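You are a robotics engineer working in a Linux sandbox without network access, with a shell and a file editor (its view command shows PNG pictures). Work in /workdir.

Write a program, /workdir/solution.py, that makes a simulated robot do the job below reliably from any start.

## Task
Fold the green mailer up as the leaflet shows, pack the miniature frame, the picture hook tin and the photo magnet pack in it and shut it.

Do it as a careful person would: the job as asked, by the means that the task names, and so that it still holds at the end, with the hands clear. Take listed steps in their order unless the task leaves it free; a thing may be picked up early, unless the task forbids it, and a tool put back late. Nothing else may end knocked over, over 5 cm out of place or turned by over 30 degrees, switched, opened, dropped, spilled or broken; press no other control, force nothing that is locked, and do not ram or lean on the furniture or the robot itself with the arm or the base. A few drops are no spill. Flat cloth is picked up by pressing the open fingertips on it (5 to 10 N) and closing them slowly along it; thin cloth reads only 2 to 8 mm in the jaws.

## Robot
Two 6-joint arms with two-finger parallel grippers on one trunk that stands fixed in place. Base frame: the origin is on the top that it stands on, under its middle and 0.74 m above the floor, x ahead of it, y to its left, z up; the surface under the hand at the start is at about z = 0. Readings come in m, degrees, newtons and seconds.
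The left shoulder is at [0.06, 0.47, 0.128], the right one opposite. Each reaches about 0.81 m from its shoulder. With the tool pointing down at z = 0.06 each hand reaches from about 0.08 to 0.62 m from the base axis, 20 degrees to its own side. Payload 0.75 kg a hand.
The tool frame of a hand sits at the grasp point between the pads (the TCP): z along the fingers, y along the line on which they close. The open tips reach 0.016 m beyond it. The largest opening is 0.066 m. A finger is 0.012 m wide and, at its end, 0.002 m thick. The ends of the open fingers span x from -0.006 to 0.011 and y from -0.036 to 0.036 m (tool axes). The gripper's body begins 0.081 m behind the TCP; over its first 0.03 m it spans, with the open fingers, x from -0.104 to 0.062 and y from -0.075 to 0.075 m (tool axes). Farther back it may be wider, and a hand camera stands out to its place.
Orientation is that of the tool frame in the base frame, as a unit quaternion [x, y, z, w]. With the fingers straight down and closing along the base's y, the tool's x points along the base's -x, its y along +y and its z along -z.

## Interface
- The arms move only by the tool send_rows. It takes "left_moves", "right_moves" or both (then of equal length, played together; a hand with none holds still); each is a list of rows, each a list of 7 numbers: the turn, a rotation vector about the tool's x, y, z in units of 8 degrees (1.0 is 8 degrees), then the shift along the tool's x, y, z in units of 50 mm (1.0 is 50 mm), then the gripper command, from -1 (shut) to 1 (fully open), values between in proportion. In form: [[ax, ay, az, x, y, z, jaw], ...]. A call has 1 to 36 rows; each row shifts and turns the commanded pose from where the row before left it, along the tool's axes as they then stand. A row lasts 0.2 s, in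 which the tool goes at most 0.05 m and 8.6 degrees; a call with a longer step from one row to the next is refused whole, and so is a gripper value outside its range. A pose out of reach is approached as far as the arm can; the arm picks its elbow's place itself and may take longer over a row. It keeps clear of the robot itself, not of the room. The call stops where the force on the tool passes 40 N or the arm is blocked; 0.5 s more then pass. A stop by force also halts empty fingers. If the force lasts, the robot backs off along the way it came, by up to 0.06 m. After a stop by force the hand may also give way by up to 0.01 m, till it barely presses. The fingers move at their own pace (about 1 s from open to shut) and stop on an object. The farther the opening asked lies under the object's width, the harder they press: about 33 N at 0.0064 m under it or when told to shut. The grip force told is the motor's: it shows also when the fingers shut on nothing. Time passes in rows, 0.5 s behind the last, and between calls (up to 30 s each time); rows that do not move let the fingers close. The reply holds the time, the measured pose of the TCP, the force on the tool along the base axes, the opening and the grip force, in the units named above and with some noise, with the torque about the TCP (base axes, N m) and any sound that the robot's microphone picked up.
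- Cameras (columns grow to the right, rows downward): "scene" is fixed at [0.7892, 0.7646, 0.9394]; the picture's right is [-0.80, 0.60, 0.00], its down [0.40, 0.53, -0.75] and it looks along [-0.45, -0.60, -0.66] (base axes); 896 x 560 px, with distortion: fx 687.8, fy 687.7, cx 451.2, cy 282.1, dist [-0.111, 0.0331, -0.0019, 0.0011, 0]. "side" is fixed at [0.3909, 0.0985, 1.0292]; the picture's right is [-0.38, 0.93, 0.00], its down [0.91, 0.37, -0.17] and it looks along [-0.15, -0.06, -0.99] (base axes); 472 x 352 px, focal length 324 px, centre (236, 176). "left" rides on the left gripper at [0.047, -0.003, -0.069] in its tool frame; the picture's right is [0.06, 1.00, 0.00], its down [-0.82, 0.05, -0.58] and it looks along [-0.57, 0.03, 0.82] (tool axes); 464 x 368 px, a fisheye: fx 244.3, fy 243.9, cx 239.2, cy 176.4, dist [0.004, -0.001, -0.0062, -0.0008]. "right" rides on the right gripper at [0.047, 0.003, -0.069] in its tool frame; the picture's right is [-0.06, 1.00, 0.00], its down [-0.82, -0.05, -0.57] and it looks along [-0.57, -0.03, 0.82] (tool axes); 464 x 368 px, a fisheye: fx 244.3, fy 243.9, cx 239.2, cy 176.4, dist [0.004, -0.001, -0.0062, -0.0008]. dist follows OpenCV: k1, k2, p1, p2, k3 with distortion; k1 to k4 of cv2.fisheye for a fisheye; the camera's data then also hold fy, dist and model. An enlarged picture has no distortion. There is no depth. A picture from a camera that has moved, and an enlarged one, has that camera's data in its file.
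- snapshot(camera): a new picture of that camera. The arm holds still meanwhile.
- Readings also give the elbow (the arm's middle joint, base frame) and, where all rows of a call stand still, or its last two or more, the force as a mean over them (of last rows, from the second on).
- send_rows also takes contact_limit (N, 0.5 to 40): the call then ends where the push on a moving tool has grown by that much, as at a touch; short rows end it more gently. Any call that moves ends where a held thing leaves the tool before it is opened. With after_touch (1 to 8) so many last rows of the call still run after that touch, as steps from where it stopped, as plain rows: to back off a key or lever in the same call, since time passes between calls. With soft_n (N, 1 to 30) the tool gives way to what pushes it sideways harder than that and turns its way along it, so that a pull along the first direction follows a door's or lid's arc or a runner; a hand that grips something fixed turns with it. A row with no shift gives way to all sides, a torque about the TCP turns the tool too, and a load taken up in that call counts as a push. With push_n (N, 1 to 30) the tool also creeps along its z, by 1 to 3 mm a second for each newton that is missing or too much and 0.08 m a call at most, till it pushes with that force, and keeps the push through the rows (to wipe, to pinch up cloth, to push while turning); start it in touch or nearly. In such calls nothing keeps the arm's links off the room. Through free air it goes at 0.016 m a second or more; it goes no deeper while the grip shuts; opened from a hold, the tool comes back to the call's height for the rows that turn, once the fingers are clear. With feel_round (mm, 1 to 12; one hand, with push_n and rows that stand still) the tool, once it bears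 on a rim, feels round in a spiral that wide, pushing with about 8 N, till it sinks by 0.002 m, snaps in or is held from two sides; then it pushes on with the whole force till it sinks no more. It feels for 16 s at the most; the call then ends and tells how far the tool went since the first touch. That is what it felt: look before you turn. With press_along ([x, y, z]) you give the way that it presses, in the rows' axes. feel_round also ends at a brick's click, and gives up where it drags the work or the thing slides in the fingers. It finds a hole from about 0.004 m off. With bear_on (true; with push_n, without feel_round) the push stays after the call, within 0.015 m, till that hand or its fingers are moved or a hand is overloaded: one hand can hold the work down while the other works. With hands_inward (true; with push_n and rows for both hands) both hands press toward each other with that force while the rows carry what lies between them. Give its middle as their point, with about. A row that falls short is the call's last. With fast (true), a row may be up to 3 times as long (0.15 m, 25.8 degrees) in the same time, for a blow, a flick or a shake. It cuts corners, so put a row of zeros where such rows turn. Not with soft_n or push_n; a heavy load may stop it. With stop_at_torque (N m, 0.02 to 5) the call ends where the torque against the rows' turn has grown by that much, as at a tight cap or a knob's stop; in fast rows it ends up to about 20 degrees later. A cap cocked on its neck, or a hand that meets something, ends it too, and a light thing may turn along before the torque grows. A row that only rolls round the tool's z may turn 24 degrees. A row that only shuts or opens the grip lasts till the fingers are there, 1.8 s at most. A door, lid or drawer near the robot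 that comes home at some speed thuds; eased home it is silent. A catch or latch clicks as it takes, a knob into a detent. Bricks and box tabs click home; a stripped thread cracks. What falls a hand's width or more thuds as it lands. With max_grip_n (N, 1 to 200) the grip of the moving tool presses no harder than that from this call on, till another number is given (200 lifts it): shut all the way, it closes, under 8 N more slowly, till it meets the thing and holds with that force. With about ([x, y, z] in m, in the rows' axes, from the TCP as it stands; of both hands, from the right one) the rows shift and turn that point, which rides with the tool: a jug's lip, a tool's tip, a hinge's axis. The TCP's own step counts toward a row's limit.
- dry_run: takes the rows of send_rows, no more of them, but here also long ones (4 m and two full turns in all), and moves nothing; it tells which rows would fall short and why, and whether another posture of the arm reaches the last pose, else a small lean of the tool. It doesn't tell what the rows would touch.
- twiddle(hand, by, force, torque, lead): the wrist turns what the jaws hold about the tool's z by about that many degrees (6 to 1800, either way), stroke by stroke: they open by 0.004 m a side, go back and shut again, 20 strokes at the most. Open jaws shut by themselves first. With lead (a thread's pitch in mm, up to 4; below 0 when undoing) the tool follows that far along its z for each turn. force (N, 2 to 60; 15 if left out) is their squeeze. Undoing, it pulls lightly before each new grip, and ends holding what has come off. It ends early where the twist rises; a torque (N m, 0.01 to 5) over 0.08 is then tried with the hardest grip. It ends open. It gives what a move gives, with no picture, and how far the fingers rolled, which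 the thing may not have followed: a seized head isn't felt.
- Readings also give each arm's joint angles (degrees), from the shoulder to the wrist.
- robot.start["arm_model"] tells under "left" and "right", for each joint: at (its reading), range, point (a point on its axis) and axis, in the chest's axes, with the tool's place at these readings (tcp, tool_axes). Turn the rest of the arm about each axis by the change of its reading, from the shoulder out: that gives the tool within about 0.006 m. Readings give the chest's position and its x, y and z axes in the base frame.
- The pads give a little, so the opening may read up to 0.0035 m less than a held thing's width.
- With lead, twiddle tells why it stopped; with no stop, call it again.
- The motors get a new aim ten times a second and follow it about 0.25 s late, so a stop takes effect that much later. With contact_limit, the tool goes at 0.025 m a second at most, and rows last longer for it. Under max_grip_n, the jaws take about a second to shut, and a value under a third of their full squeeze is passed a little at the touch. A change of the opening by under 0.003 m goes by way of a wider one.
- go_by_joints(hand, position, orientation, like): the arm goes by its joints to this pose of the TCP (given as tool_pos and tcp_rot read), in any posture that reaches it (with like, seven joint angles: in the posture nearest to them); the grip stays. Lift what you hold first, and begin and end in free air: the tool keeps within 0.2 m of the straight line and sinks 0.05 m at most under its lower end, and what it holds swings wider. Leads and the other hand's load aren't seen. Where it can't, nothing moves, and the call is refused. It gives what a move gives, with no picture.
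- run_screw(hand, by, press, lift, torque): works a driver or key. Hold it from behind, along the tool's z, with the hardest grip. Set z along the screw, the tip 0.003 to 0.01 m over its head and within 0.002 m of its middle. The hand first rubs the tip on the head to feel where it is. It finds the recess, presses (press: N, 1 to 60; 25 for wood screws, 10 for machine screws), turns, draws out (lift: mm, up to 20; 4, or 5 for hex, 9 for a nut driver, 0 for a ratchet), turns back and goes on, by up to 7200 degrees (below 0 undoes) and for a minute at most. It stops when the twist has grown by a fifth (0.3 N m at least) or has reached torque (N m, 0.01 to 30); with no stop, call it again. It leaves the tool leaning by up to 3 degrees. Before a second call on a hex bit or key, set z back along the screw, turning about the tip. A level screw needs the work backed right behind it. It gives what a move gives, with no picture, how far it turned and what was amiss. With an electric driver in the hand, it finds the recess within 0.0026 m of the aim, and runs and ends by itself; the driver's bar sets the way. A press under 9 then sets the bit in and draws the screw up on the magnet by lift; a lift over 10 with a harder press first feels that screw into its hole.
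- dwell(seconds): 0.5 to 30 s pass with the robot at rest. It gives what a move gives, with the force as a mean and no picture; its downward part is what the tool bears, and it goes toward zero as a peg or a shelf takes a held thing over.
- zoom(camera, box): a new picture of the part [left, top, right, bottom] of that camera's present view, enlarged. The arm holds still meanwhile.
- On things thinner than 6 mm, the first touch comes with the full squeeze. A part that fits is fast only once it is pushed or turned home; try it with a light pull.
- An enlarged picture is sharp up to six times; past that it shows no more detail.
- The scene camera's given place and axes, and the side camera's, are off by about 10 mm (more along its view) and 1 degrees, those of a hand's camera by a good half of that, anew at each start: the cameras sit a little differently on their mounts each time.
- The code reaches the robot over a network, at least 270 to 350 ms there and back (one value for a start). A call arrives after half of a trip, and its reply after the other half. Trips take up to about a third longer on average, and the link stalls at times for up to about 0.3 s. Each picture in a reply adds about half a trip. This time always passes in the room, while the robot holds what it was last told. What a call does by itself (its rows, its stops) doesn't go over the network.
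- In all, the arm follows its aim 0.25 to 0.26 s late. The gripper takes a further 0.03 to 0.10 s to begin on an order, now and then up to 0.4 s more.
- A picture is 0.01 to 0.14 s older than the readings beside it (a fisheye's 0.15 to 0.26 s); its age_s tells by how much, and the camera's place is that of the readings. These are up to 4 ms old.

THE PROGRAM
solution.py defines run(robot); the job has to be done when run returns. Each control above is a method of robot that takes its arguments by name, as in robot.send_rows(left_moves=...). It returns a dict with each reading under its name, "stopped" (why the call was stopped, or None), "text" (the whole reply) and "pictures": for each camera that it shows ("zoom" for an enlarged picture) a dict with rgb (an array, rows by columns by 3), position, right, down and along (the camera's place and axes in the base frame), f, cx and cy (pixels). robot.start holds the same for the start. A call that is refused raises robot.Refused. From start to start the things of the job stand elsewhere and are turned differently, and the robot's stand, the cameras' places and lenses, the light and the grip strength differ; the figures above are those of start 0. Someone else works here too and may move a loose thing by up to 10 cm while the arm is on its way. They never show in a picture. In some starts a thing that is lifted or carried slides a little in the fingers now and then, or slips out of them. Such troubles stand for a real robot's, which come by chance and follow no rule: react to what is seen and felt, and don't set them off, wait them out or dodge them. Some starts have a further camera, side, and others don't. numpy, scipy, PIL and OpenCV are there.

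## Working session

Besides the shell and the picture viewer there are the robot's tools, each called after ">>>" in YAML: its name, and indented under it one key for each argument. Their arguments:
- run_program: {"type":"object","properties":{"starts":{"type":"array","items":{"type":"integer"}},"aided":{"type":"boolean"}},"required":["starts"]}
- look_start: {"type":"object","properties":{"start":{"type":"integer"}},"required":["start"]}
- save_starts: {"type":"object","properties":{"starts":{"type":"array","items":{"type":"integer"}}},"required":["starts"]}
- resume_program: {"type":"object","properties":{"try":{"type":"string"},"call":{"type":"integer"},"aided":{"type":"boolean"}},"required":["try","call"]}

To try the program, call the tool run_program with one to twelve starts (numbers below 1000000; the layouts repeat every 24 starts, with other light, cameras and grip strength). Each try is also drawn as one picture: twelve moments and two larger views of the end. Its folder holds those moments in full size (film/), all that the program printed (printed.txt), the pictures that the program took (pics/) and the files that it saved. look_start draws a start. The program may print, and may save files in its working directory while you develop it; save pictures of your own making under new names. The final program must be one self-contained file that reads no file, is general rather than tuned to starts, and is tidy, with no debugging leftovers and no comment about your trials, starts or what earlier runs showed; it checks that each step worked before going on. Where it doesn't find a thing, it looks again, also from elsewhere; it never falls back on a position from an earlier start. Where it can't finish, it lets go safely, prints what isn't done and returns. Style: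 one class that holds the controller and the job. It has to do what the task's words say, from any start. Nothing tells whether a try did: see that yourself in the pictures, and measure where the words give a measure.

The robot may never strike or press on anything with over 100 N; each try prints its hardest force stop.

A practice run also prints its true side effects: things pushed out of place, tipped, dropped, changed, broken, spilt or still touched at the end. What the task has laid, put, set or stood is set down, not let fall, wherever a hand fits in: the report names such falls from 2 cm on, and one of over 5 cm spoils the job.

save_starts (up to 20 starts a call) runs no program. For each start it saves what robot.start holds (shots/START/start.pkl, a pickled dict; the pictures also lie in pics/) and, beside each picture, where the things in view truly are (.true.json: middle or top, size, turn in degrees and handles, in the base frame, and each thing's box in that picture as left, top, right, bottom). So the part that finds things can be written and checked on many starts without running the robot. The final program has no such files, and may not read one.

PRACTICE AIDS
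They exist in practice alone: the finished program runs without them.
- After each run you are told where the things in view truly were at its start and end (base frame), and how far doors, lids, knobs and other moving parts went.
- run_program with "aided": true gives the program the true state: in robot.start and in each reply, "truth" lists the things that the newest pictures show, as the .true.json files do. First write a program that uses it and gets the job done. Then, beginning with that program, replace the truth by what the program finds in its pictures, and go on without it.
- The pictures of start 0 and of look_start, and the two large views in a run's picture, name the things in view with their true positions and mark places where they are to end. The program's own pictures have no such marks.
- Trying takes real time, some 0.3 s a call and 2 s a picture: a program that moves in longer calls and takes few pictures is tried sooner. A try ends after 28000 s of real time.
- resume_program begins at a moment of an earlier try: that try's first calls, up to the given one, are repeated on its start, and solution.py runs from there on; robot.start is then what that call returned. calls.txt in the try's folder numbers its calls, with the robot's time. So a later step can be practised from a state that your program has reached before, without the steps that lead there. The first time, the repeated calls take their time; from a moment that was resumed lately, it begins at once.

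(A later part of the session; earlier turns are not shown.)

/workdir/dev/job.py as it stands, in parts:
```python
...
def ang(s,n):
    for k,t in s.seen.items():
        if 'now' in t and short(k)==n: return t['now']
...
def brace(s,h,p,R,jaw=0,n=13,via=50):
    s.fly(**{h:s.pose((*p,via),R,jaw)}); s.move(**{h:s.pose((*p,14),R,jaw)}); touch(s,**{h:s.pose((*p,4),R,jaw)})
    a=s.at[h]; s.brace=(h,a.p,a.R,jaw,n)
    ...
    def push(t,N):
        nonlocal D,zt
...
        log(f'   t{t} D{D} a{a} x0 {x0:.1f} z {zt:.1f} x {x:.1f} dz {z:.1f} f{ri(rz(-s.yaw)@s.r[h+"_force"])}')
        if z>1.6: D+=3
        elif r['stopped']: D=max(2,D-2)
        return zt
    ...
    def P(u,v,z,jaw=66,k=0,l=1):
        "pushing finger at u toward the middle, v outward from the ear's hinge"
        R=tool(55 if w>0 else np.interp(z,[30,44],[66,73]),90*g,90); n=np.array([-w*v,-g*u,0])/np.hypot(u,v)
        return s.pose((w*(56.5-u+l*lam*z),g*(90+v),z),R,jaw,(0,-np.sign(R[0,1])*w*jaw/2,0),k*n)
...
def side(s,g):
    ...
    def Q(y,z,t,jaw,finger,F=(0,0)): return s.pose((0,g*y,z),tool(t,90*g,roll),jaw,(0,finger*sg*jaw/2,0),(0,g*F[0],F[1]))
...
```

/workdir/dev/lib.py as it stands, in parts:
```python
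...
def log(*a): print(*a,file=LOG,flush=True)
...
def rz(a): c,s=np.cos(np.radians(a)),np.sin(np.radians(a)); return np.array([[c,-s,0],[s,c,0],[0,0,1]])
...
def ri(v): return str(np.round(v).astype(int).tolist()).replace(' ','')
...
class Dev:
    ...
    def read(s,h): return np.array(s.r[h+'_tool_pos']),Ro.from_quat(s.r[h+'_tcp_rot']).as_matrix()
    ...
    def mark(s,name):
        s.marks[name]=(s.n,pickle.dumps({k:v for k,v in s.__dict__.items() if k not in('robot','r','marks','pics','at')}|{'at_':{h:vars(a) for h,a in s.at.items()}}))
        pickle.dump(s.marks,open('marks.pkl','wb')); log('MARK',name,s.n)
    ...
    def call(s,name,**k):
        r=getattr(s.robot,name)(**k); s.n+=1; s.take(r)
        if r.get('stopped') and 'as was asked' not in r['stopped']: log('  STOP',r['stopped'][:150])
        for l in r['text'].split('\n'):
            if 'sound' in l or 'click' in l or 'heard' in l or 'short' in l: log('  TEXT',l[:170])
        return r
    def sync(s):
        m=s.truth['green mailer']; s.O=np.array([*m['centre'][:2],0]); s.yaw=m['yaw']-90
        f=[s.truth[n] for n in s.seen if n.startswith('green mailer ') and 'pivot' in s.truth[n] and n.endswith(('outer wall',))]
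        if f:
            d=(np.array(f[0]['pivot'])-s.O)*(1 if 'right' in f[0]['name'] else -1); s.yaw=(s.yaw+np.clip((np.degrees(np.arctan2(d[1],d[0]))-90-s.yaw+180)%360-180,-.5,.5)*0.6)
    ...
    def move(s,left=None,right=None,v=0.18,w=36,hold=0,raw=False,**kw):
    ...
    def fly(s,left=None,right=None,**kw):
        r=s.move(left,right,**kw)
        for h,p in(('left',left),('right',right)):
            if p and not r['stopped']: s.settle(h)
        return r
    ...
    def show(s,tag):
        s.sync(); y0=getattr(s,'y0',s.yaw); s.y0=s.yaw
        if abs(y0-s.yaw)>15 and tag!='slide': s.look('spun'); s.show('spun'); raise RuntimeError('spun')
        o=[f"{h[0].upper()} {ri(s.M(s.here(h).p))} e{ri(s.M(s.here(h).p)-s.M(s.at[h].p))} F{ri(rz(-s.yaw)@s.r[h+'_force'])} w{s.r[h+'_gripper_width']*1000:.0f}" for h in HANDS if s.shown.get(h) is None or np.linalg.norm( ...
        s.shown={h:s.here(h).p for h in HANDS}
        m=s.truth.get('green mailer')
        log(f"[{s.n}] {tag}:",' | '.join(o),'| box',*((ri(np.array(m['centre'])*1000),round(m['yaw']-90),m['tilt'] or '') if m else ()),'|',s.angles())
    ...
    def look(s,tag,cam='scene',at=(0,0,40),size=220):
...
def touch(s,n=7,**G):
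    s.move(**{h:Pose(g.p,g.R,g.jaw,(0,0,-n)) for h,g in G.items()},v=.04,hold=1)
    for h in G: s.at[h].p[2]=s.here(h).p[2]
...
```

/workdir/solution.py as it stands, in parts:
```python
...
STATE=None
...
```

```bash
cd /workdir; cat dev/job.py; cat dev/e15.py; cat dev/mk.py; cat dev/last.sh
```

```text
MOCK=None
def sweep(f,table,step=10):
    T=np.array(table,float); out=[f(*T[0])]
    for a,b in zip(T,T[1:]):
        n=max(1,int(np.ceil(abs(b[0]-a[0])/step))); out+=[f(*(a+(b-a)*i/n)) for i in range(1,n+1)]
    return out
def ang(s,n):
    for k,t in s.seen.items():
        if 'now' in t and short(k)==n: return t['now']
def up(s,h,z=150,v=0.18):
    a=s.at[h]; s.move(**{h:Pose([a.p[0],a.p[1],z/1000],a.R,a.jaw)},v=v)
def via(s,h,g):
    "poses to g: the tip goes straight, the wrist turns as its joints would"
    a=s.at[h]; q0=s.qd[h]; q=ik(h,g.p-g.R[:,2]*TIP,g.R)
    if q0[4]<0: q=(q*[1,1,1,1,-1,1]+[0,0,0,180,0,180]+180)%360-180
    n=int(abs(q-q0).max()/25)+1
    return [Pose(a.p+(g.p-a.p)*t,fk(h,q0+(q-q0)*t)[1],g.jaw) for t in np.arange(1,n+1)/n]
def go(s,**goals):
    P={h:via(s,h,g) for h,g in goals.items()}; s.fly(**P,v=.22,w=42)
def park(s,h,z=0.2):
    s.move(**{h:Pose([0.30,0.27*SIDE[h],z],frame((0,0,-1),x=(-1,0,0)),66)},v=.24,w=42)
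def wtool(s,*a): return rz(-s.yaw)@tool(*a)
def drag(s,goal,n=8,z=120,**spots):
    s.sync(); spots=spots or dict(left=((10,82),wtool(s,20,95,0)),right=((0,-110),wtool(s,10,-95,180)))
    at=lambda z:{h:s.pose((*p,z),R,0) for h,(p,R) in spots.items()}; go(s,**at(z)); s.fly(**at(16)); touch(s,n,**at(4)); goal=np.array(goal,float)
    for i in range(5):
        s.sync(); at=np.array([*s.O[:2],s.yaw])
        if len(spots)<2: goal=np.r_[goal[:2],s.yaw]
        if (abs(at-goal)<[.008,.008,3.5]).all(): break
        A=dict(s.at); L={h:s.M(A[h].p)/1000 for h in spots}; C=[at+(goal-at)*t*[1.05,1.05,1.25] for t in np.linspace(0,1,int(abs(goal-at)[2]/10)+2)]
        P=lambda h,c,f=(0,0): Pose(rz(c[2])@L[h]+[*c[:2],0],A[h].R,0,[*f,-n])
        s.move(**{h:[P(h,c,.15*n*unit((P(h,c).p-P(h,b).p)[:2]+1e-6)) for b,c in zip(C,C[1:])] for h in spots},v=.09); s.show('slide')
        if MOCK: MOCK(goal)
    s.fly(**{h:[Pose(s.here(h).p+[0,0,d/1000],s.at[h].R,0) for d in(4,30,z)] for h in spots}); s.show('slide')
def branch(s,h,g,sign):
    q=ik(h,g.p-g.R[:,2]*TIP,g.R)
    if sign<0: q=(q*[1,1,1,1,-1,1]+[0,0,0,180,0,180]+180)%360-180
    p,R=fk(h,q-s.dq[h]); s.call('go_by_joints',hand=h,position=p.tolist(),orientation=Ro.from_matrix(R).as_quat().tolist(),like=np.insert(q,2,0).tolist()); s.resync(h); log('branch',ri(q),ri(s.q(h)))
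def brace(s,h,p,R,jaw=0,n=13,via=50):
    s.fly(**{h:s.pose((*p,via),R,jaw)}); s.move(**{h:s.pose((*p,14),R,jaw)}); touch(s,**{h:s.pose((*p,4),R,jaw)})
    a=s.at[h]; s.brace=(h,a.p,a.R,jaw,n)
def away(s,h,z=130):
    s.move(**{h:[s.rel(h,(0,0,25),F=(0,0,0)),Pose([*s.at[h].p[:2],z/1000],s.at[h].R,s.at[h].jaw)]}); s.settle(h)
def prise(s,h,H,az,roll,name,L,tries=6,path=None):
    "lift the free edge L from hinge point H to 60 deg; returns table height as read"
    out=rz(az)[:,0]; off=np.array([0,33*np.cos(np.radians(roll)),0]); H=np.array([*H,0.]); D=5; zt=2
    P=lambda x,z,t,n=0,d=0: s.pose(H+(L+x)*out+[0,0,z],tool(t,az,roll),66,off,-n*out-[0,0,d])
    tip=lambda: s.M(s.here(h).p+s.here(h).R@off/1000)-H-L*out
    def push(t,N):
        nonlocal D,zt
        s.sync(); s.move(**{h:[P(6,18,t),P(5,10,t)]}); touch(s,6,**{h:P(5,zt,t)}); x0,zt=tip()@out,tip()[2]; a=ang(s,name)
        r=s.move(**{h:[P(x0,zt,t,0,D),P(0,zt,t,2,D),P(0,zt,t,N,D),P(0,zt,t,N,D)]},v=.02,raw=True); s.sync(); x,z=tip()@out,tip()[2]-zt
        log(f'   t{t} D{D} a{a} x0 {x0:.1f} z {zt:.1f} x {x:.1f} dz {z:.1f} f{ri(rz(-s.yaw)@s.r[h+"_force"])}')
        if z>1.6: D+=3
        elif r['stopped']: D=max(2,D-2)
        return zt
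    s.fly(**{h:[P(10,z,10) for z in(110,30)]})
    for i in range(tries):
        zt=push(8,5); s.move(**{h:P(0,zt+16,8)},v=.1,raw=True)
        zt=push(20,4.5)
        s.move(**{h:[P(x-L,zt+z,t,n) for x,z,t,n in path or[(r*np.cos(np.radians(a)),r*np.sin(np.radians(a)),t,n) for a,r,t,n in((13,L,20,4),(28,L-2,23,3),(42,L-7,26,2.5),(60,L-14,27,2))]]},v=.1,raw=True)
        if ang(s,name) is None: s.look('prise',h)
        s.show('prise')
        if ang(s,name)>(15 if path else 40): return zt
        s.fly(**{h:P(8,35,10)})
    raise RuntimeError('prise failed')
def scoop(s,h,H,az,roll,name,L):
    out=rz(az)[:,0]; off=np.array([0,33*np.cos(np.radians(roll)),0]); H=np.array([*H,0.])
    P=lambda x,z,t,n=0,d=0: s.pose(H+(L+x)*out+[0,0,z],tool(t,az,roll),66,off,-n*out-[0,0,d])
    s.move(**{h:[P(14,60,20),P(12,-10,22)]}); s.move(**{h:[P(-3,-10,22,2),P(-4,-10,22,3)]},v=.04,hold=1); s.show('under')
    s.move(**{h:[P(r*np.cos(np.radians(a))-L,r*np.sin(np.radians(a)),t,n) for a,r,t,n in((4,L-5,22,3),(15,L-6,22,3),(28,L-7,23,3),(42,L-10,26,2.5),(60,L-14,27,2))]},v=.08); s.show('scoop')
    return 0
def earpose(s,th,e,be=0,f=0,lead=0,jaw=0,v=16,r=48,lift=0):
    R,o,_=panels({'back':th,'bear+':e})['bear+']; G=ry(lead)@R@rz(be)@tool(90,90,180)
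    return s.pose(R@[-56.5-r,90+v,1.5]+o-G[:,2]*lift,G,jaw,F=(0,0,-f))
def flap(s,H,az,roll,width,zt=0):
    out=rz(az)[:,0]; sg=np.cos(np.radians(roll)); H=np.array([*H,1.5])
    return lambda th,r,t,j,k=0: s.pose(arc(H,out,r,th)+arc((0,0,0),out,-2,th+90)+[0,0,zt],tool(t,az,roll),j,(0,sg*j/2,0),arc((0,0,0),out,k*(0.42*th+7)*width*0.0135/r,th+90))
def ear0(s):
    for h in HANDS: s.settle(h)
    s.sync(); go(s,left=s.pose((-60,160,130),tool(15,90,0),66),right=s.pose((-85,-20,130),tool(24,-20,-90),0))
    if abs(s.O[0]-0.305)>0.015: drag(s,(0.305,-0.135),z=50,right=((-80,-20),tool(24,-20,-90)))
    brace(s,'right',(-95,-20),tool(24,-20,-90)); s.show('held')
    zt=prise(s,'left',(-97,90),90,0,'bear+',53.8); f=flap(s,(-97,90),90,0,66,zt)
    s.move(left=sweep(f,[(60,40,27,66,1),(88,40,25,60,1),(35,40,25,60,0)],15)+[f(35,70,25,60)]); away(s,'left',110); away(s,'right',110); s.mark('eared')
def wallF(th,r,w):
    M=0.0025*(0.42*th+7)+np.interp(th,[130,140,150,165],[0,.25,.75,1.1]); a=np.radians(min(th+22,180))
    return M/r*1000*np.array([-w*np.sin(a),0,np.cos(a)])
def creep(s,h,name,p,th,goal,other=None):
    for i in range(10):
        s.call('dwell',seconds=2); f=s.r[h+'_force'][2]; log(f'   creep cmd {th} a {ang(s,name)} f {f:.0f} tip {s.M(s.here(h).p).round(1)}')
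        if (ang(s,name) or 0)>=goal: break
        if f<24: th+=min(4,(27-f)/2.5); s.move(**{h:[p(th)]},v=.04)
    return th
def back(s):
    Rh=tool(12,-90,-90)
    s.sync(); go(s,left=s.pose((-60,300,220),tool(25,65,0),30),right=s.pose((10,-200,110),Rh,0)); branch(s,'left',s.pose((-60,280,200),tool(30,60,180),30),-1)
    brace(s,'right',(10,-190),Rh,n=6); s.sync()
    s.fly(left=[earpose(s,0,48,-12,jaw=36,lift=100),earpose(s,0,46,-12,jaw=36,lift=50)]); s.sync()
    s.move(left=[earpose(s,0,48,-12,jaw=30,lift=25),earpose(s,0,52,-12,jaw=16)],v=.08)
    s.move(left=[earpose(s,0,52,-12)],hold=3); s.show('pinch')
    O,yaw=s.O,s.yaw
    def f(th,*a,**k): s.O,s.yaw=O,yaw; return earpose(s,th,*a,r=np.interp(th,[45,128],[48,43]),**k)
    T=[(0,52,-12,0,0),(45,35,8,1.5,14),(88,5,22,2,10),(128,-20,22,4,5),(150,-38,17,3,0)]
    s.move(left=sweep(f,T[:4]),v=.07); s.show('128'); Rp=tool(25,-132,-152+s.yaw); O2,yaw2=s.O,s.yaw
    def p(th,k=1,gap=3,r=62): s.O,s.yaw=O2,yaw2; return s.pose(arc((-56.5,10,1.5),(-1,0,0),r,th)+arc((0,0,0),(-1,0,0),-gap,th+90),Rp,0,F=k*wallF(th,r,-1))
    s.move(right=[s.rel('right',(0,0,30),F=(0,0,0)),s.pose((-10,-230,70),Rh,0),s.pose((-70,-200,80),tool(15,-132,-152+s.yaw),0),s.pose((-55,10,80),Rp,0),p(128,0,15)]); s.settle('right')
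    A=sweep(f,T[3:],5); s.move(left=A,right=[p(t) for t in np.linspace(128,152,len(A))],v=.04); s.show('150')
    c=f(158,-45,17,jaw=18); c.R=A[-1].R
    s.move(left=[c],right=[p(153)],v=.04,hold=2); creep(s,'right','back',p,153,153); s.look('press',at=(-30,20,60),size=220); s.show('press')
    s.move(left=[f(150,-38,17,jaw=18)]+[f(150,-38,17)]*4,right=[p(152,.5)],v=.05); s.show('again')
    s.move(left=[f(140,-34,18,2),f(128,-28,22,3),f(128,-28,22,3),f(128,-28,22,3)],right=[p(143,.2),p(128,0,15),s.pose((-60,-60,90),Rp,0),s.pose((-60,-220,110),tool(10,-120,-120),0)],v=.12)
    s.move(left=sweep(f,[(128,-28,22,3),(95,-25,22,0)],15),v=.1); s.move(left=[f(95,-25,22,jaw=30)]*4+[f(95,-25,22,jaw=30,lift=70)],v=.1); s.look('free',at=(-60,20,60),size=220); s.show('free')
    s.move(left=s.pose((-60,290,190),tool(40,70,180),0),right=s.pose((60,-200,130),tool(10,-45,-45),0)); branch(s,'left',s.pose((-20,280,200),tool(25,90,0),0),1); s.mark('back')
def front0(s,over=False):
    Rh=tool(35,82,0)
    for h in HANDS: s.settle(h)
    s.sync(); go(s,left=s.pose((-15,20,110),Rh,0),right=s.pose((135,-45,110),tool(10,0,0),66))
    brace(s,'left',(-15,15),Rh,via=30); s.show('held')
    zt=(scoop if over else prise)(s,'right',(56.5,-45),0,0,'front',71); f=flap(s,(56.5,-45),0,0,183,zt)
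    s.move(right=sweep(f,[(70,56,25,60,1),(98,56,25,50,1),(40,56,25,50,0)],15)+[f(40,85,20,50)],v=.12); away(s,'right',110); away(s,'left',110); s.show('front0'); s.mark('front0')
def front(s,Y=30):
    Rh=tool(35,82,0)
    s.sync(); go(s,left=s.pose((-25,150,130),Rh,0),right=s.pose((70,-60,130),tool(10,0,0),60))
    drag(s,(0.277,-0.118),z=45,left=((-20,122),Rh)); s.fly(right=s.pose((130,Y-10,100),tool(10,0,0),60))
    brace(s,'left',(-28,120),Rh,via=40); s.show('held')
    def f(th,r,t,j,k): g=flap(s,(56.5,Y),0,0,183)(th,r,t,j); g.F=rz(s.yaw)@wallF(th,r,1)*k; return g
    T=[(30,58,15,60,0),(60,56,20,60,1),(90,56,24,50,1),(120,58,24,40,1),(135,58,24,36,1),(147,60,24,34,1)]
    s.move(right=[f(30,90,12,60,0)]+sweep(f,T[:4]),v=.1); s.show('120')
    s.move(right=sweep(f,T[3:]),v=.05); creep(s,'right','front',lambda t:f(t,60,24,34,1),147,155); s.show('dwelt')
    s.move(right=sweep(f,[(152,60,24,34,.5),(140,56,24,36,.2),(85,55,24,50,0),(70,55,24,50,0),(70,90,12,50,0)],15)); away(s,'right',120); s.look('free',at=(0,0,60),size=220); s.show('free'); away(s,'left'); s.mark('front')
def ear(s,g,w):
    "g: side, w: +1 front, -1 back"
    h=HANDS[g<0]; name='fb'[w<0]+'ear'+'+-'[g<0]; s.sync(); lam=np.tan(np.radians(90-(ang(s,'front' if w>0 else 'back') or 75)))
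    def P(u,v,z,jaw=66,k=0,l=1):
        "pushing finger at u toward the middle, v outward from the ear's hinge"
        R=tool(55 if w>0 else np.interp(z,[30,44],[66,73]),90*g,90); n=np.array([-w*v,-g*u,0])/np.hypot(u,v)
        return s.pose((w*(56.5-u+l*lam*z),g*(90+v),z),R,jaw,(0,-np.sign(R[0,1])*w*jaw/2,0),k*n)
    s.fly(**{h:[P(30,130,100),P(12,90,40),P(12,60,32)]})
    s.move(**{h:[P(12,18,30),P(36,25,30),P(50,33,30,52),P(58,35,30,40)]},v=.08); s.show('unbent')
    s.fly(**{h:[P(45,45,30),P(40,72,34),P(-28,72,34)]})
    s.move(**{h:[P(-28,35,30),P(-5,35,30),P(10,32,30,66,.3),P(24,24,30,66,.6),P(33,12,32,66,.8),P(37,-2,36,66,1),P(36,-16,41,66,1),P(32,-27,44,66,1)]},v=.08); s.look(name,at=(56*w,90*g,40),size=130); s.show('swept '+name)
    s.move(**{h:[P(20,-27,44,40,0,.6),P(8,-27,44,16,0,.3),P(5,-27,44,4,0,0)]},v=.04,hold=2); s.show('squeezed')
    s.move(**{h:[P(23,-27,44,20,0,0),P(43,-27,44,40,0,0),P(43,-27,44,40,0,0),P(43,-3,44,40,0,0),P(43,45,44,40,0,0),P(43,90,60,66,0,0)]},v=.1); s.show('rest')
def leave(s,h):
    g=SIDE[h]; s.move(**{h:[s.rel(h,(0,0,25),F=(0,0,0)),s.pose((0,g*40,90),rz(-s.yaw)@s.at[h].R,0),s.pose((20,g*130,140),rz(-s.yaw)@s.at[h].R,0)]}); s.settle(h)
def ears(s,g):
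    h,o=HANDS[g<0],HANDS[g>0]; R=tool(25,-g*65,0 if g<0 else 180); s.sync()
    if not s.brace:
        go(s,**{o:s.pose((10,-g*60,140),R,0)}); brace(s,o,(5,-g*25),R,via=60)
    branch(s,h,s.pose((70,200*g,150),tool(55,90*g,90),66),-1)
    ear(s,g,1); ear(s,g,-1); s.move(**{h:s.pose((0,230*g,170),tool(40,90*g,90),66)}); s.look('ears',at=(0,60*g,40),size=160); s.show('ears')
    branch(s,h,s.pose((0,230*g,150),tool(10,90*g,90-90*g),66),1); s.mark('ears'+'+-'[g<0])
def chain(phi,d,k=.51,top=90):
    "point d along the inner wall when it points phi above the outward level"
    a=min(top,k*phi); b=(a+phi)/2; e=lambda t:np.array([np.cos(np.radians(t)),np.sin(np.radians(t))])
    return np.array([93.2,1.5])+71.1*e(a)+6.9*e(b)+d*e(phi)
def side(s,g):
    h=HANDS[g<0]; roll=90-90*g; sg=g; n='+-'[g<0]
    def Q(y,z,t,jaw,finger,F=(0,0)): return s.pose((0,g*y,z),tool(t,90*g,roll),jaw,(0,finger*sg*jaw/2,0),(0,g*F[0],F[1]))
    zt=prise(s,h,(0,93.2*g),90*g,roll,'outer'+n,149.3,path=[(*(chain(a,d)-[93.2,0]),t,k) for a,d,t,k in((12,71,20,4),(26,69,23,3),(45,63,26,2),(70,56,27,1))])
    s.move(**{h:[Q(*chain(a,50),27,66,1) for a in range(85,135,15)]},v=.1); s.look('raised',at=(0,100*g,60),size=160); s.show('raised')
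    s.fly(**{h:[Q(*chain(a,50),27,66,1) for a in(100,70)]+[Q(200,130,27,66,1),Q(225,140,27,66,-1)]}); s.look('rest',at=(0,100*g,60),size=160); s.show('rest')
    C=lambda a,d,t: Q(*(chain(a,d,.7,84)+[3*np.sin(np.radians(a)),-3*np.cos(np.radians(a))]),t,66,-1)
    s.move(**{h:[Q(220,80,30,66,-1)]+[C(a,56,30) for a in range(45,140,15)]},v=.1); s.show('135')
    s.move(**{h:[C(150,56,28),C(165,55,25),C(180,54,22)]},v=.05); s.look('over',at=(0,80*g,60),size=160); s.show('180')
    s.move(**{h:[C(195,54,19),C(210,54,16)]},v=.04); s.show('210')
    s.move(**{h:[Q(97,z,t,j,1) for z,t,j in((28,12,52),(25,10,42),(25,8,32),(25,6,24),(25,4,16))]},v=.03); s.look('down',at=(0,80*g,60),size=160); s.show('down')
    s.move(**{h:[Q(90,22,4,0,0)]},hold=4); s.show('shut')
    s.move(**{h:[Q(90,22,4,30,0)]*3+[Q(90,120,10,30,0),Q(180,150,10,30,0)]}); s.look('side',at=(0,60*g,40),size=160); s.show('side'); s.mark('side'+n)
def run(robot):
    s=Dev(robot); e={2:.44,4:.47,16:.42}[known(s)]
    drag(s,(min(.295,e-.155),-0.135,0)); front0(s); ear0(s); back(s); front(s); ears(s,1); side(s,1)
import sys,pickle,glob,base64
src=open('/workdir/dev/lib.py').read()
st='STATE=None\n'
if len(sys.argv)>2:
    d=glob.glob(f'/workdir/runs/{sys.argv[2]}*')[0]; n,b=pickle.load(open(d+'/marks.pkl','rb'))[sys.argv[3]]
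    st=f'import base64\nSTATE=base64.b64decode({base64.b64encode(b)!r})\n'; print(d.split('/')[-1],'call',n)
open('/workdir/solution.py','w').write(src+open('/workdir/dev/job.py').read()+st+open(sys.argv[1]).read())
os=__import__('os'); os.system('python3 /workdir/dev/mock.py')
n=$(ls -d /workdir/runs/*/ | tail -1 | sed 's/.*runs.\([0-9]*\)_.*/\1/'); rm -f /tmp/sheet*.jpg
for d in /workdir/runs/${n}_*/; do s=$(basename $d); echo "== $s"; cat $d/log.txt | grep -v "${1:-^MARK}" | tail -${2:-60}; cp $d/sheet.jpg /tmp/sheet${s#*start}.jpg 2>/dev/null; cp $d/sheet.jpg /tmp/sheet.jpg 2>/dev/null; done
```

```bash
cd /workdir
tail -22 runs/062_start2/log.txt; tail -14 runs/062_start4/log.txt; cat dev/mock.py; cat runs/062_start2/calls.txt | tail -5
```

```text
[122] unbent: L [-28,122,31] e[-5,-2,1] F[-4,3,3] w40 | box [276,-116,2] -1  | back=90 front=90 bear-=-24 fear-=-38 bear+=26 fear+=92
[125] swept bear+: L [-67,61,49] e[-3,-3,5] F[-1,5,4] w66 | box [277,-117,2] -1  | back=77 front=90 bear-=-24 fear-=-38 bear+=138 fear+=92
[126] squeezed: L [-56,61,49] e[-3,-3,5] F[-3,10,7] w7 | box [277,-117,2] -1  | back=89 front=90 bear-=-24 fear-=-38 bear+=172 fear+=92 wing+=1
[127] rest: L [-49,177,63] e[-1,-2,3] F[3,-5,-6] w66 | box [277,-117,2] -1  | back=92 front=90 bear-=-24 fear-=-38 bear+=91 fear+=92 wing+=1
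[129] ears: L [-1,226,174] e[-1,-4,4] F[1,-1,-5] w66 | box [277,-117,2] -1  | back=92 front=90 bear-=-24 fear-=-38 bear+=91 fear+=92 wing+=1
branch [55,7,94,6,71,52] [55,7,95,6,71,53]
MARK ears+ 130
   t8 D5 a0.0 x0 7.3 z 3.4 x 5.0 dz 0.1 f[-4,20,20]
   t20 D5 a0.1 x0 8.8 z 3.5 x 6.0 dz 0.1 f[-8,20,20]
[139] prise: L [-5,146,115] e[-5,2,-5] F[-5,7,0] w66 | box [277,-116,2] -1  | back=91 front=90 bear-=-24 fear-=-38 bear+=91 fear+=91 wing+=1 top+=1
   t8 D5 a0.5 x0 7.2 z 3.5 x 4.7 dz 0.3 f[-4,18,14]
   t20 D5 a0.5 x0 9.6 z 3.4 x 7.2 dz 0.3 f[-5,16,17]
[148] prise:  | box [276,-116,2] -1  | back=91 front=90 bear-=-24 fear-=-38 bear+=91 fear+=91 inner+=9 wing+=1 outer+=43 top+=10
[150] raised: L [2,61,127] e[2,2,0] F[-5,10,-2] w66 | box [276,-116,2] -1  | back=91 front=90 fear-=-38 bear+=91 fear+=91 inner+=5 outer+=90 top+=6
[152] rest: L [0,254,125] e[0,-1,0] F[6,-6,-1] w66 | box [276,-116,2] -1  | back=91 front=90 bear-=-24 fear-=-38 bear+=91 fear+=91 inner+=1 top+=1
[153] 135: L [3,91,105] e[3,2,1] F[-2,6,2] w66 | box [276,-116,2] -1  | back=91 front=90 bear-=-24 fear-=-38 bear+=91 fear+=91 inner+=14 outer+=90 top+=24
[155] 180: L [3,74,71] e[3,2,3] F[-4,8,0] w66 | box [276,-116,2] -1  | back=88 front=90 fear-=-38 bear+=91 fear+=91 inner+=12 outer+=88 top+=75
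[156] 210: L [3,78,48] e[3,-1,5] F[-3,6,2] w66 | box [276,-116,2] -1  | back=88 front=90 bear-=-24 fear-=-38 bear+=90 fear+=89 inner+=19 outer+=88 top+=98
[158] down: L [3,83,33] e[3,-6,8] F[0,2,2] w22 | box [276,-116,2] -1  | back=87 front=90 bear-=-24 fear-=-38 bear+=89 fear+=90 inner+=66 outer+=89 top+=96
[159] shut:  | box [276,-116,2] -1  | back=87 front=90 bear-=-24 fear-=-38 bear+=89 fear+=90 inner+=71 outer+=89 top+=93
[161] side: L [1,180,150] e[0,0,0] F[5,-9,-1] w30 | box [276,-116,2] -1  | back=87 front=90 bear-=-24 fear-=-38 bear+=89 fear+=89 inner+=40 top+=54
MARK side+ 161
   t20 D5 a0.1 x0 8.9 z 2.6 x 6.0 dz -0.1 f[-6,19,18]
[151] prise: L [-4,144,115] e[-4,-1,-4] F[-5,8,-2] w66 | box [277,-115,2] -1  | back=87 front=89 bear-=-26 fear-=-32 bear+=90 fear+=93 inner+=1 wing+=1 top+=1
   t8 D5 a0.5 x0 6.7 z 1.8 x 5.9 dz 0.0 f[-7,26,23]
   t20 D5 a0.3 x0 6.7 z 2.5 x 5.8 dz 0.0 f[-4,16,18]
[160] prise: L [-3,145,111] e[-5,0,-8] F[-5,8,-2] w66 | box [277,-115,2] -1  | back=86 front=88 bear-=-26 fear-=-32 bear+=90 fear+=93 inner+=10 wing+=1 outer+=42 top+=10
[162] raised: L [0,61,125] e[0,1,-2] F[-4,11,-2] w66 | box [277,-116,2] -1  | back=86 front=88 fear-=-32 lid=-22 bear+=90 fear+=93 inner+=5 wing+=1 outer+=90 top+=6
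[164] rest: L [3,252,124] e[3,-2,-1] F[7,-5,0] w66 | box [277,-116,2] -1  | back=86 front=88 bear-=-26 fear-=-32 lid=-22 bear+=90 fear+=93 inner+=1 top+=1
[165] 135: L [-2,93,101] e[-1,4,-3] F[-5,11,0] w65 | box [277,-116,2] -1  | back=86 front=88 bear-=-26 fear-=-32 bear+=91 fear+=93 inner+=14 wing+=1 outer+=90 top+=27
[167] 180: L [-2,74,68] e[-2,1,0] F[-4,9,0] w66 | box [277,-116,2] -1  | back=86 front=88 bear-=-26 fear-=-32 bear+=90 fear+=93 inner+=12 wing+=1 outer+=90 top+=74
[168] 210: L [-2,79,44] e[-2,1,2] F[-5,9,2] w66 | box [277,-116,2] -1  | back=86 front=88 bear-=-26 fear-=-32 bear+=90 fear+=93 inner+=19 wing+=1 outer+=90 top+=99
[170] down: L [-3,85,30] e[-3,-4,4] F[-1,4,3] w22 | box [278,-116,2] -1  | back=86 front=88 bear-=-26 fear-=-32 bear+=89 fear+=89 inner+=66 wing+=1 outer+=89 top+=97
[171] shut:  | box [278,-116,2] -1  | back=86 front=88 bear-=-26 fear-=-32 bear+=89 fear+=89 inner+=69 wing+=1 outer+=89 top+=94
[173] side: L [-4,178,149] e[-3,-2,-1] F[7,-9,2] w30 | box [278,-116,2] -1  | back=86 front=88 bear-=-26 fear-=-32 bear+=89 fear+=89 inner+=38 wing+=1 top+=55
MARK side+ 173
"offline run of solution.py on ideal arms: reports reach, limit and singularity trouble"
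import os,sys,pickle,json; os.chdir('/tmp')
exec(open('/workdir/solution.py').read())
from scipy.spatial import cKDTree
_c=open('/workdir/dev/chk.py').read(); exec(_c[_c.index('def grid'):_c.index('def pdist')])
L0=len(open('/workdir/dev/lib.py').readlines()); _h=hand(0); _r=np.random.RandomState(0); C0=np.vstack(list(_h.values())); _k=_r.rand(len(C0))<0.3; FG=(np.sign(C0[:,1])*(np.arange(len(C0))<len(_h['fing'])))[_k]; C0=C0[_k]
def segd(P,a,b): u=np.clip((P-a)@(b-a)/((b-a)@(b-a)),0,1); return np.linalg.norm(P-a-u[:,None]*(b-a),axis=1).min()
class Mock:
    jaw={'left':66,'right':66}
    def cloud(m,h): p,R=m.P[h]; return (C0+np.outer(FG,[0,m.jaw[h]/2,0])+[0,0,15])@R.T+p*1000
    def __init__(m,st):
        m.start=pickle.load(open(f'/workdir/shots/{st}/start.pkl','rb')); m.tr=json.load(open(f'/workdir/shots/{st}/pics/000_scene.true.json'))['things']; m.start['truth']=m.tr
        m.q={h:np.delete(m.start[h+'_joint angles'],2) for h in HANDS}; m.P={h:fk(h,m.q[h]) for h in HANDS}; m.n=0; m.t=0
    def reply(m,stop=None):
        r={'time':m.t,'stopped':stop,'text':'','truth':m.tr}; m.n+=1; m.t+=1
        for h in HANDS: r.update({h+'_tool_pos':m.P[h][0],h+'_tcp_rot':Ro.from_matrix(m.P[h][1]).as_quat(),h+'_joint angles':np.insert(m.q[h],2,0),h+'_force':np.zeros(3),h+'_gripper_width':0.003})
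        return r
    def send_rows(m,left_moves=None,right_moves=None,contact_limit=None,**k):
        stop=None
        Ws={h:{} for h in HANDS}
        for i in range(len(left_moves or right_moves)):
            if stop: break
            for h,rows in(('left',left_moves),('right',right_moves)):
                if not rows: continue
                r=rows[i]; W=Ws[h]; m.jaw[h]=(r[6]+1)*33
                p,R=m.P[h]; p=p+R@np.array(r[3:6])*.05; R=R@Ro.from_rotvec(np.radians(r[:3])*8).as_matrix(); m.P[h]=(p,R); q=ik(h,p,R,m.q[h]); m.t+=0.2/(1+bool(left_moves and right_moves))
                low=lambda k,v,lim: W.__setitem__(k,min(W.get(k,999),round(v))) if v<lim else 0
                if q is None: low('unreach',0,1); continue
                rr=np.hypot(*(p-.2*R[:,2]-[.06,.47*SIDE[h],0])[:2])*1000
                low('rmin',rr,180); low('rmax-',-rr,-562); low('q5',abs(q[4]),14)
                low(f'limit{np.argmin(np.minimum(q-LO,HI-q))+1}',min((q-LO).min(),(HI-q).min()),5); m.q[h]=q
                C=m.cloud(h); J=fk(h,q,True)[2]; low('self',segd(C[C0[:,0]<-60],J[2][0]*1000,J[3][0]*1000),65)
                low('mast',(np.hypot(C[:,0],C[:,1])-np.where(C[:,2]<80,45,22)).min(),15); low('table',C[C0[:,2]<-70,2].min()+max(0,-(p+R[:,2]*TIP)[2]*1000),8)
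                o=HANDS[h=='left']; low('hands',cKDTree(C).query(m.cloud(o))[0].min(),12)
                if contact_limit and (p+R[:,2]*TIP)[2]-abs(R[2,1])*(r[6]+1)*.0165<.003: stop='as was asked'
        if os.environ.get("Q"): print(m.n,{h[0]:ri(m.q[h]) for h in HANDS})
        for h,W in Ws.items():
            if W:
                import traceback; print(m.n,h,W,[f'{f.name}:{f.lineno-L0}' for f in traceback.extract_stack()[2:-2] if f.name!='move'],ri(m.q[h]))
        return m.reply(stop)
    def go_by_joints(m,hand,position,orientation,like):
        m.P[hand]=(np.array(position),Ro.from_quat(orientation).as_matrix()); m.q[hand]=ik(hand,*m.P[hand],np.delete(like,2)); return m.reply()
    def dwell(m,seconds): return m.reply()
M=Mock(2); Dev.look=lambda *a,**k:None; ang=lambda s,n:45
def _sync(s):
    m=[t for t in M.tr if t['name']=='green mailer'][0]; s.O=np.array([*m['centre'][:2],0]); s.yaw=m['yaw']-90
def setbox(g):
    m=[t for t in M.tr if t['name']=='green mailer'][0]; m['centre']=[g[0],g[1],0.002]; m['yaw']=g[2]+90
Dev.sync=_sync; MOCK=setbox
if STATE:
    d=pickle.loads(STATE); setbox([*d['O'][:2],d['yaw']])
    for h in HANDS: M.q[h]=d['qd'][h]-d['dq'][h]; M.P[h]=d['cmd'][h]
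    M.start=M.reply()
try: run(M); print('mock ok',M.n,'calls',round(M.t),'s')
except Exception as e:
    import traceback; print('MOCK FAIL',repr(e)[:200],[f'{f.name}:{f.lineno}' for f in traceback.extract_tb(e.__traceback__)[1:]])
157 292.0 s send_rows
158 292.3 s zoom
159 294.3 s send_rows
160 297.4 s send_rows
161 297.7 s zoom
```

View /workdir/runs/062_start2/sheet.jpg

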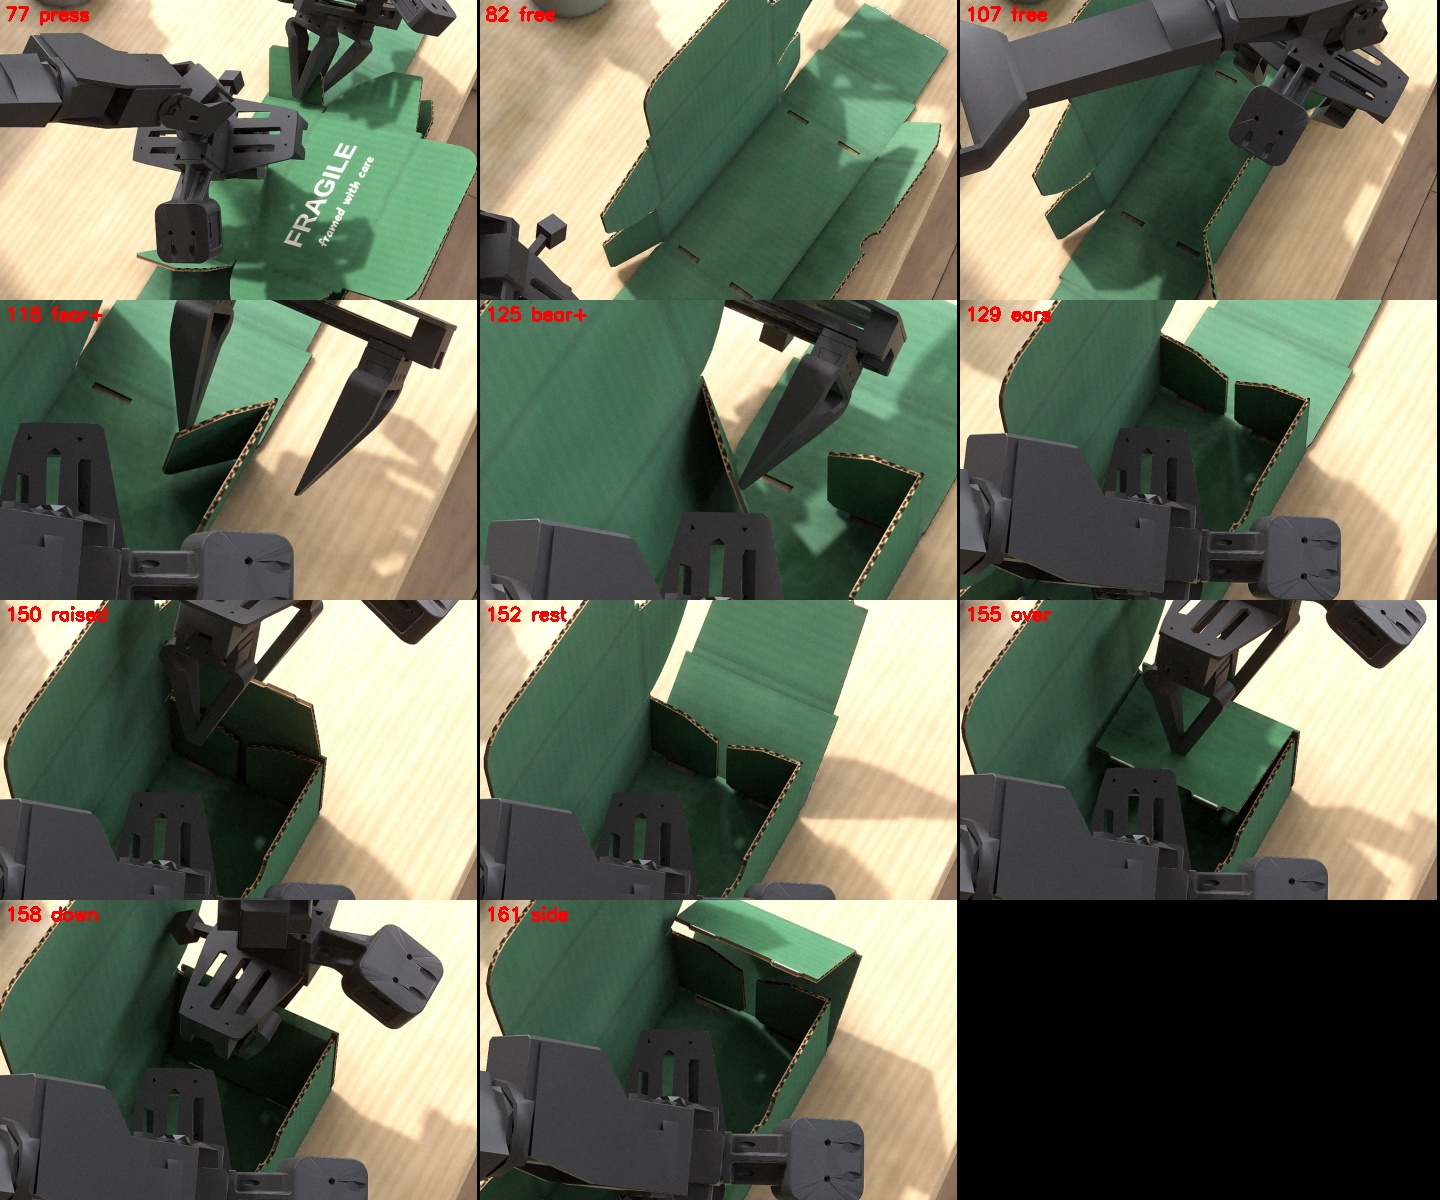

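```bash
cd /workdir; python3 - <<'E'
s=open('dev/job.py').read()
a=s.index("    def push(t,N):"); b=s.index("    s.fly(**{h:[P(10,z,10) for z in(110,30)]})")
s=s[:a]+'''    def push(t,N):
        nonlocal D,zt
        s.sync(); s.move(**{h:[P(5,18,t),P(4,10,t)]}); touch(s,3,**{h:P(4,zt-1,t)}); x0,zt=tip()@out,tip()[2]; a=ang(s,name); f0=s.r[h+"_force"][2]
        r=s.move(**{h:[P(x0,zt,t,0,D),P(0,zt,t,2,D),P(0,zt,t,N,D),P(0,zt,t,N,D)]},v=.02,raw=True); s.sync(); x,z=tip()@out,tip()[2]-zt
        log(f'   t{t} D{D} a{a} x0 {x0:.1f} z {zt:.1f} f0 {f0:.0f} x {x:.1f} dz {z:.1f} f{ri(rz(-s.yaw)@s.r[h+"_force"])}')
        if z>1.6: D+=3
        elif x>3 and x0-x<3:
            D-=3; s.move(**{h:[P(0,zt,t,N,D)]*2},raw=True); log(f'      again x {tip()@out:.1f} dz {tip()[2]-zt:.1f} f{ri(rz(-s.yaw)@s.r[h+"_force"])}')
        return zt
'''+s[b:]
s=s.replace("H=np.array([*H,0.]); D=5; zt=2","H=np.array([*H,0.]); D=0; zt=2")
s=s.replace("def brace(s,h,p,R,jaw=0,n=13,via=50)","def brace(s,h,p,R,jaw=0,n=10,via=50)")
a=s.index("    s.move(**{h:[Q(97,z,t,j,1) for z,t,j in((28")
s=s[:a]+'''    s.mark('210'+n); s.move(**{h:[Q(97,z,t,j,1,(0,-2)) for z,t,j in((28,12,52),(19,10,44),(11,8,36),(8,6,32))]},v=.03); s.show('down')
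    s.move(**{h:[Q(97,8,4,j,1,(0,-1)) for j in(28,24,20,16)]},v=.03); s.show('down'); s.shown={}
    s.move(**{h:[Q(90,8,4,0,0)]},hold=4); s.show('shut')
    for i in range(4):
        s.call('dwell',seconds=3); s.shown={}; s.show('dwell')
    s.look('down',at=(0,80*g,30),size=120); s.look('down',h)
    s.move(**{h:[Q(90,8,4,30,0)]*3+[Q(90,120,10,30,0),Q(180,150,10,30,0)]}); s.look('side',at=(0,60*g,40),size=160); s.show('side'); s.mark('side'+n)
'''
open('dev/job.py','w').write(s)
E
cat > dev/e16.py <<'E'
def run(robot):
    s=Dev(robot,STATE); side(s,1)
E
python3 dev/mk.py dev/e16.py 062_start2 ears+
```

```text
mock ok 23 calls 44 s
062_start2 call 130
```

>>> resume_program:
  try: "062_start2"
  call: 130
  aided: true

```text
start 2: the program ran to its end; ended at 301 s after 28 calls; force stops 0; side effects: gift mailer is still touched; picture: runs/063_start2/film.png
truly, at the start (base frame, m): green mailer middle [0.241, -0.077, 0.002], turned 94.0 degrees; miniature frame middle [0.311, 0.467, 0.013], turned -179.0 degrees; green mailer inside top [0.237, -0.077, 0.003], turned 94.0 degrees; picture hook tin middle [0.312, 0.382, 0.013], turned -179.0 degrees; photo magnet pack middle [0.313, 0.297, 0.013], turned -179.0 degrees; green mailer left inner wall middle [0.257, -0.282, 0.002], turned to 0.0 degrees (shut 90.0, open 0.0); gift tray middle [0.312, 0.382, 0.006], turned -179.0 degrees; green mailer left wall top middle [0.254, -0.244, 0.002], turned to 0.0 degrees (shut 90.0, open 0.0); green mailer left front ear middle [0.34, -0.185, 0.002], turned to -0.0 degrees (shut 90.0, open 0.0); green mailer left outer wall middle [0.251, -0.206, 0.002], turned to -0.0 degrees (shut 90.0, open 0.0); green mailer left back ear middle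 [0.159, -0.199, 0.002], turned to 0.0 degrees (shut 90.0, open 0.0)
truly, at the end (base frame, m): green mailer middle [0.273, -0.119, 0.002], turned 91.0 degrees; miniature frame middle [0.311, 0.467, 0.013], turned -179.0 degrees; green mailer inside top [0.269, -0.119, 0.003], turned 91.0 degrees; picture hook tin middle [0.312, 0.382, 0.013], turned -179.0 degrees; photo magnet pack middle [0.313, 0.297, 0.013], turned -179.0 degrees; green mailer front wall middle [0.33, -0.118, 0.037], turned to 89.7 degrees (shut 90.0, open 0.0); green mailer back wall middle [0.211, -0.12, 0.037], turned to 80.9 degrees (shut 90.0, open 0.0); green mailer left outer wall middle [0.275, -0.248, 0.002], turned to 0.4 degrees (shut 90.0, open 0.0); green mailer right lid wing middle [0.22, -0.011, 0.124], turned to 9.6 degrees (shut 90.0, open 0.0); green mailer left front ear middle [0.347, -0.227, 0.036], turned to -37.7 degrees (shut 90.0, open 0.0); green mailer right wall top middle [0.271, 0.019, 0.06], turned to 42.6 degrees (shut 90.0, open 0.0); green mailer left back ear middle [0.203, -0.233, 0.034], turned to -24.4 degrees (shut 90.0, open 0.0); green mailer right inner wall middle [0.272, -0.014, 0.075], turned to 66.5 degrees (shut 90.0, open 0.0); green mailer right front ear middle [0.303, -0.028, 0.036], turned to 89.5 degrees (shut 90.0, open 0.0); green mailer lid middle [0.217, -0.119, 0.125], turned to 21.6 degrees (shut 90.0, open 0.0); green mailer left wall top middle [0.276, -0.286, 0.002], turned to -0.3 degrees (shut 90.0, open 0.0)
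truly, parts that move: green mailer left inner wall turns from 90 (shut) to 0 (open) degrees: 0 at the start, 0 to 0.4 on the way, 0.4 at the end; green mailer left wall top turns from 90 (shut) to 0 (open) degrees: 0 at the start, -0.4 to 0.3 on the way, -0.3 at the end; green mailer left front ear turns from 90 (shut) to 0 (open) degrees: -0 at the start, -75.8 to 0.2 on the way, -37.7 at the end; green mailer left outer wall turns from 90 (shut) to 0 (open) degrees: -0 at the start, -0 to 0.6 on the way, 0.4 at the end; green mailer left back ear turns from 90 (shut) to 0 (open) degrees: 0 at the start, -50.1 to 0.4 on the way, -24.4 at the end; green mailer right outer wall turns from 90 (shut) to 0 (open) degrees: -0 at the start, -0.1 to 90.4 on the way, 89.9 at the end; green mailer right wall top turns from 90 (shut) to 0 (open) degrees: 0 at the start, 0 to 84.8 on the way, 42.6 at the end; green mailer right front ear turns from 90 (shut) to 0 (open) degrees: -0 at the start, -75.8 to 172 on the way, 89.5 at the end
```

```bash
cd /workdir; bash dev/last.sh '^MARK\|^branch' 40
```

```text
== 063_start2
   t8 D0 a0.0 x0 6.3 z 3.6 f0 20 x -0.5 dz 0.2 f[-2,15,10]
   t20 D0 a0.5 x0 7.0 z 3.5 f0 16 x 0.0 dz 0.3 f[-5,15,11]
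[139] prise: L [-1,148,115] e[-3,3,-5] F[-3,5,1] w66 | box [276,-116,2] -1  | back=91 front=90 bear-=-24 fear-=-38 bear+=91 fear+=91 inner+=10 wing+=1 outer+=42 top+=10
[141] raised: L [1,62,127] e[1,3,0] F[-5,10,-1] w66 | box [276,-116,2] -1  | back=91 front=90 fear-=-38 bear+=91 fear+=91 inner+=5 outer+=89 top+=6
[143] rest: L [3,255,125] e[3,1,0] F[6,-6,-1] w66 | box [276,-116,2] -1  | back=91 front=90 bear-=-24 fear-=-38 bear+=91 fear+=91 inner+=1 top+=1
[144] 135: L [-1,91,102] e[0,2,-2] F[-4,10,1] w66 | box [276,-116,2] -1  | back=91 front=90 bear-=-24 fear-=-38 bear+=91 fear+=91 inner+=14 outer+=90 top+=27
[146] 180: L [4,74,76] e[4,1,8] F[-4,10,8] w66 | box [276,-116,2] -1  | back=90 front=90 fear-=-38 lid=11 bear+=91 fear+=91 inner+=12 wing+=4 outer+=90 top+=67
[147] 210: L [16,80,65] e[16,2,22] F[1,10,17] w66 | box [276,-116,2] -1  | back=82 front=90 fear-=-38 lid=32 bear+=91 fear+=91 inner+=13 wing+=8 outer+=88 top+=85
[148] down: L [32,89,46] e[32,7,36] F[-8,23,26] w33 | box [276,-117,2] -1  | back=82 front=90 bear-=-24 fear-=-38 bear+=89 fear+=91 inner+=79 wing+=24 outer+=88 top+=77
[149] down:  | box [276,-118,2] -1  | back=82 front=90 bear-=-24 fear-=-38 bear+=89 fear+=90 inner+=97 wing+=24 outer+=89 top+=75
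[150] shut: L [32,89,47] e[30,-1,39] F[3,-1,18] w12 | R [9,-32,3] e[2,-9,-5] F[0,-3,22] w0 | box [275,-118,2] 0  | back=82 front=90 bear-=-24 fear-=-38 bear+=89 fear+=90 inner+=101 wing+=24 outer+=89 top+=73
[151] dwell: L [32,89,47] e[29,-1,39] F[2,-2,18] w11 | R [9,-33,3] e[2,-9,-5] F[-1,-2,22] w0 | box [275,-118,2] 0  | back=82 front=90 bear-=-24 fear-=-38 bear+=90 fear+=90 inner+=107 wing+=24 outer+=90 top+=70
[152] dwell: L [32,89,47] e[29,0,39] F[4,-11,15] w10 | R [10,-33,3] e[2,-10,-5] F[-2,-3,22] w0 | box [274,-118,2] 0  | back=82 front=90 bear-=-24 fear-=-38 bear+=90 fear+=90 inner+=111 wing+=24 outer+=90 top+=69
[153] dwell: L [32,89,47] e[28,-1,39] F[3,-10,16] w10 | R [9,-33,3] e[1,-10,-5] F[-1,-3,22] w0 | box [274,-118,2] 0  | back=82 front=90 bear-=-24 fear-=-38 bear+=90 fear+=90 inner+=111 wing+=24 outer+=90 top+=69
[154] dwell: L [31,90,47] e[28,-1,39] F[2,-8,14] w10 | R [9,-32,3] e[1,-10,-5] F[-2,-5,23] w0 | box [274,-119,2] 0  | back=82 front=90 bear-=-24 fear-=-38 bear+=90 fear+=90 inner+=111 wing+=24 outer+=90 top+=69
[158] side: L [0,178,150] e[-3,-2,0] F[5,-9,2] w30 | box [273,-119,2] 1  | back=81 front=90 bear-=-24 fear-=-38 lid=22 fear+=90 inner+=66 wing+=10 top+=43
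```

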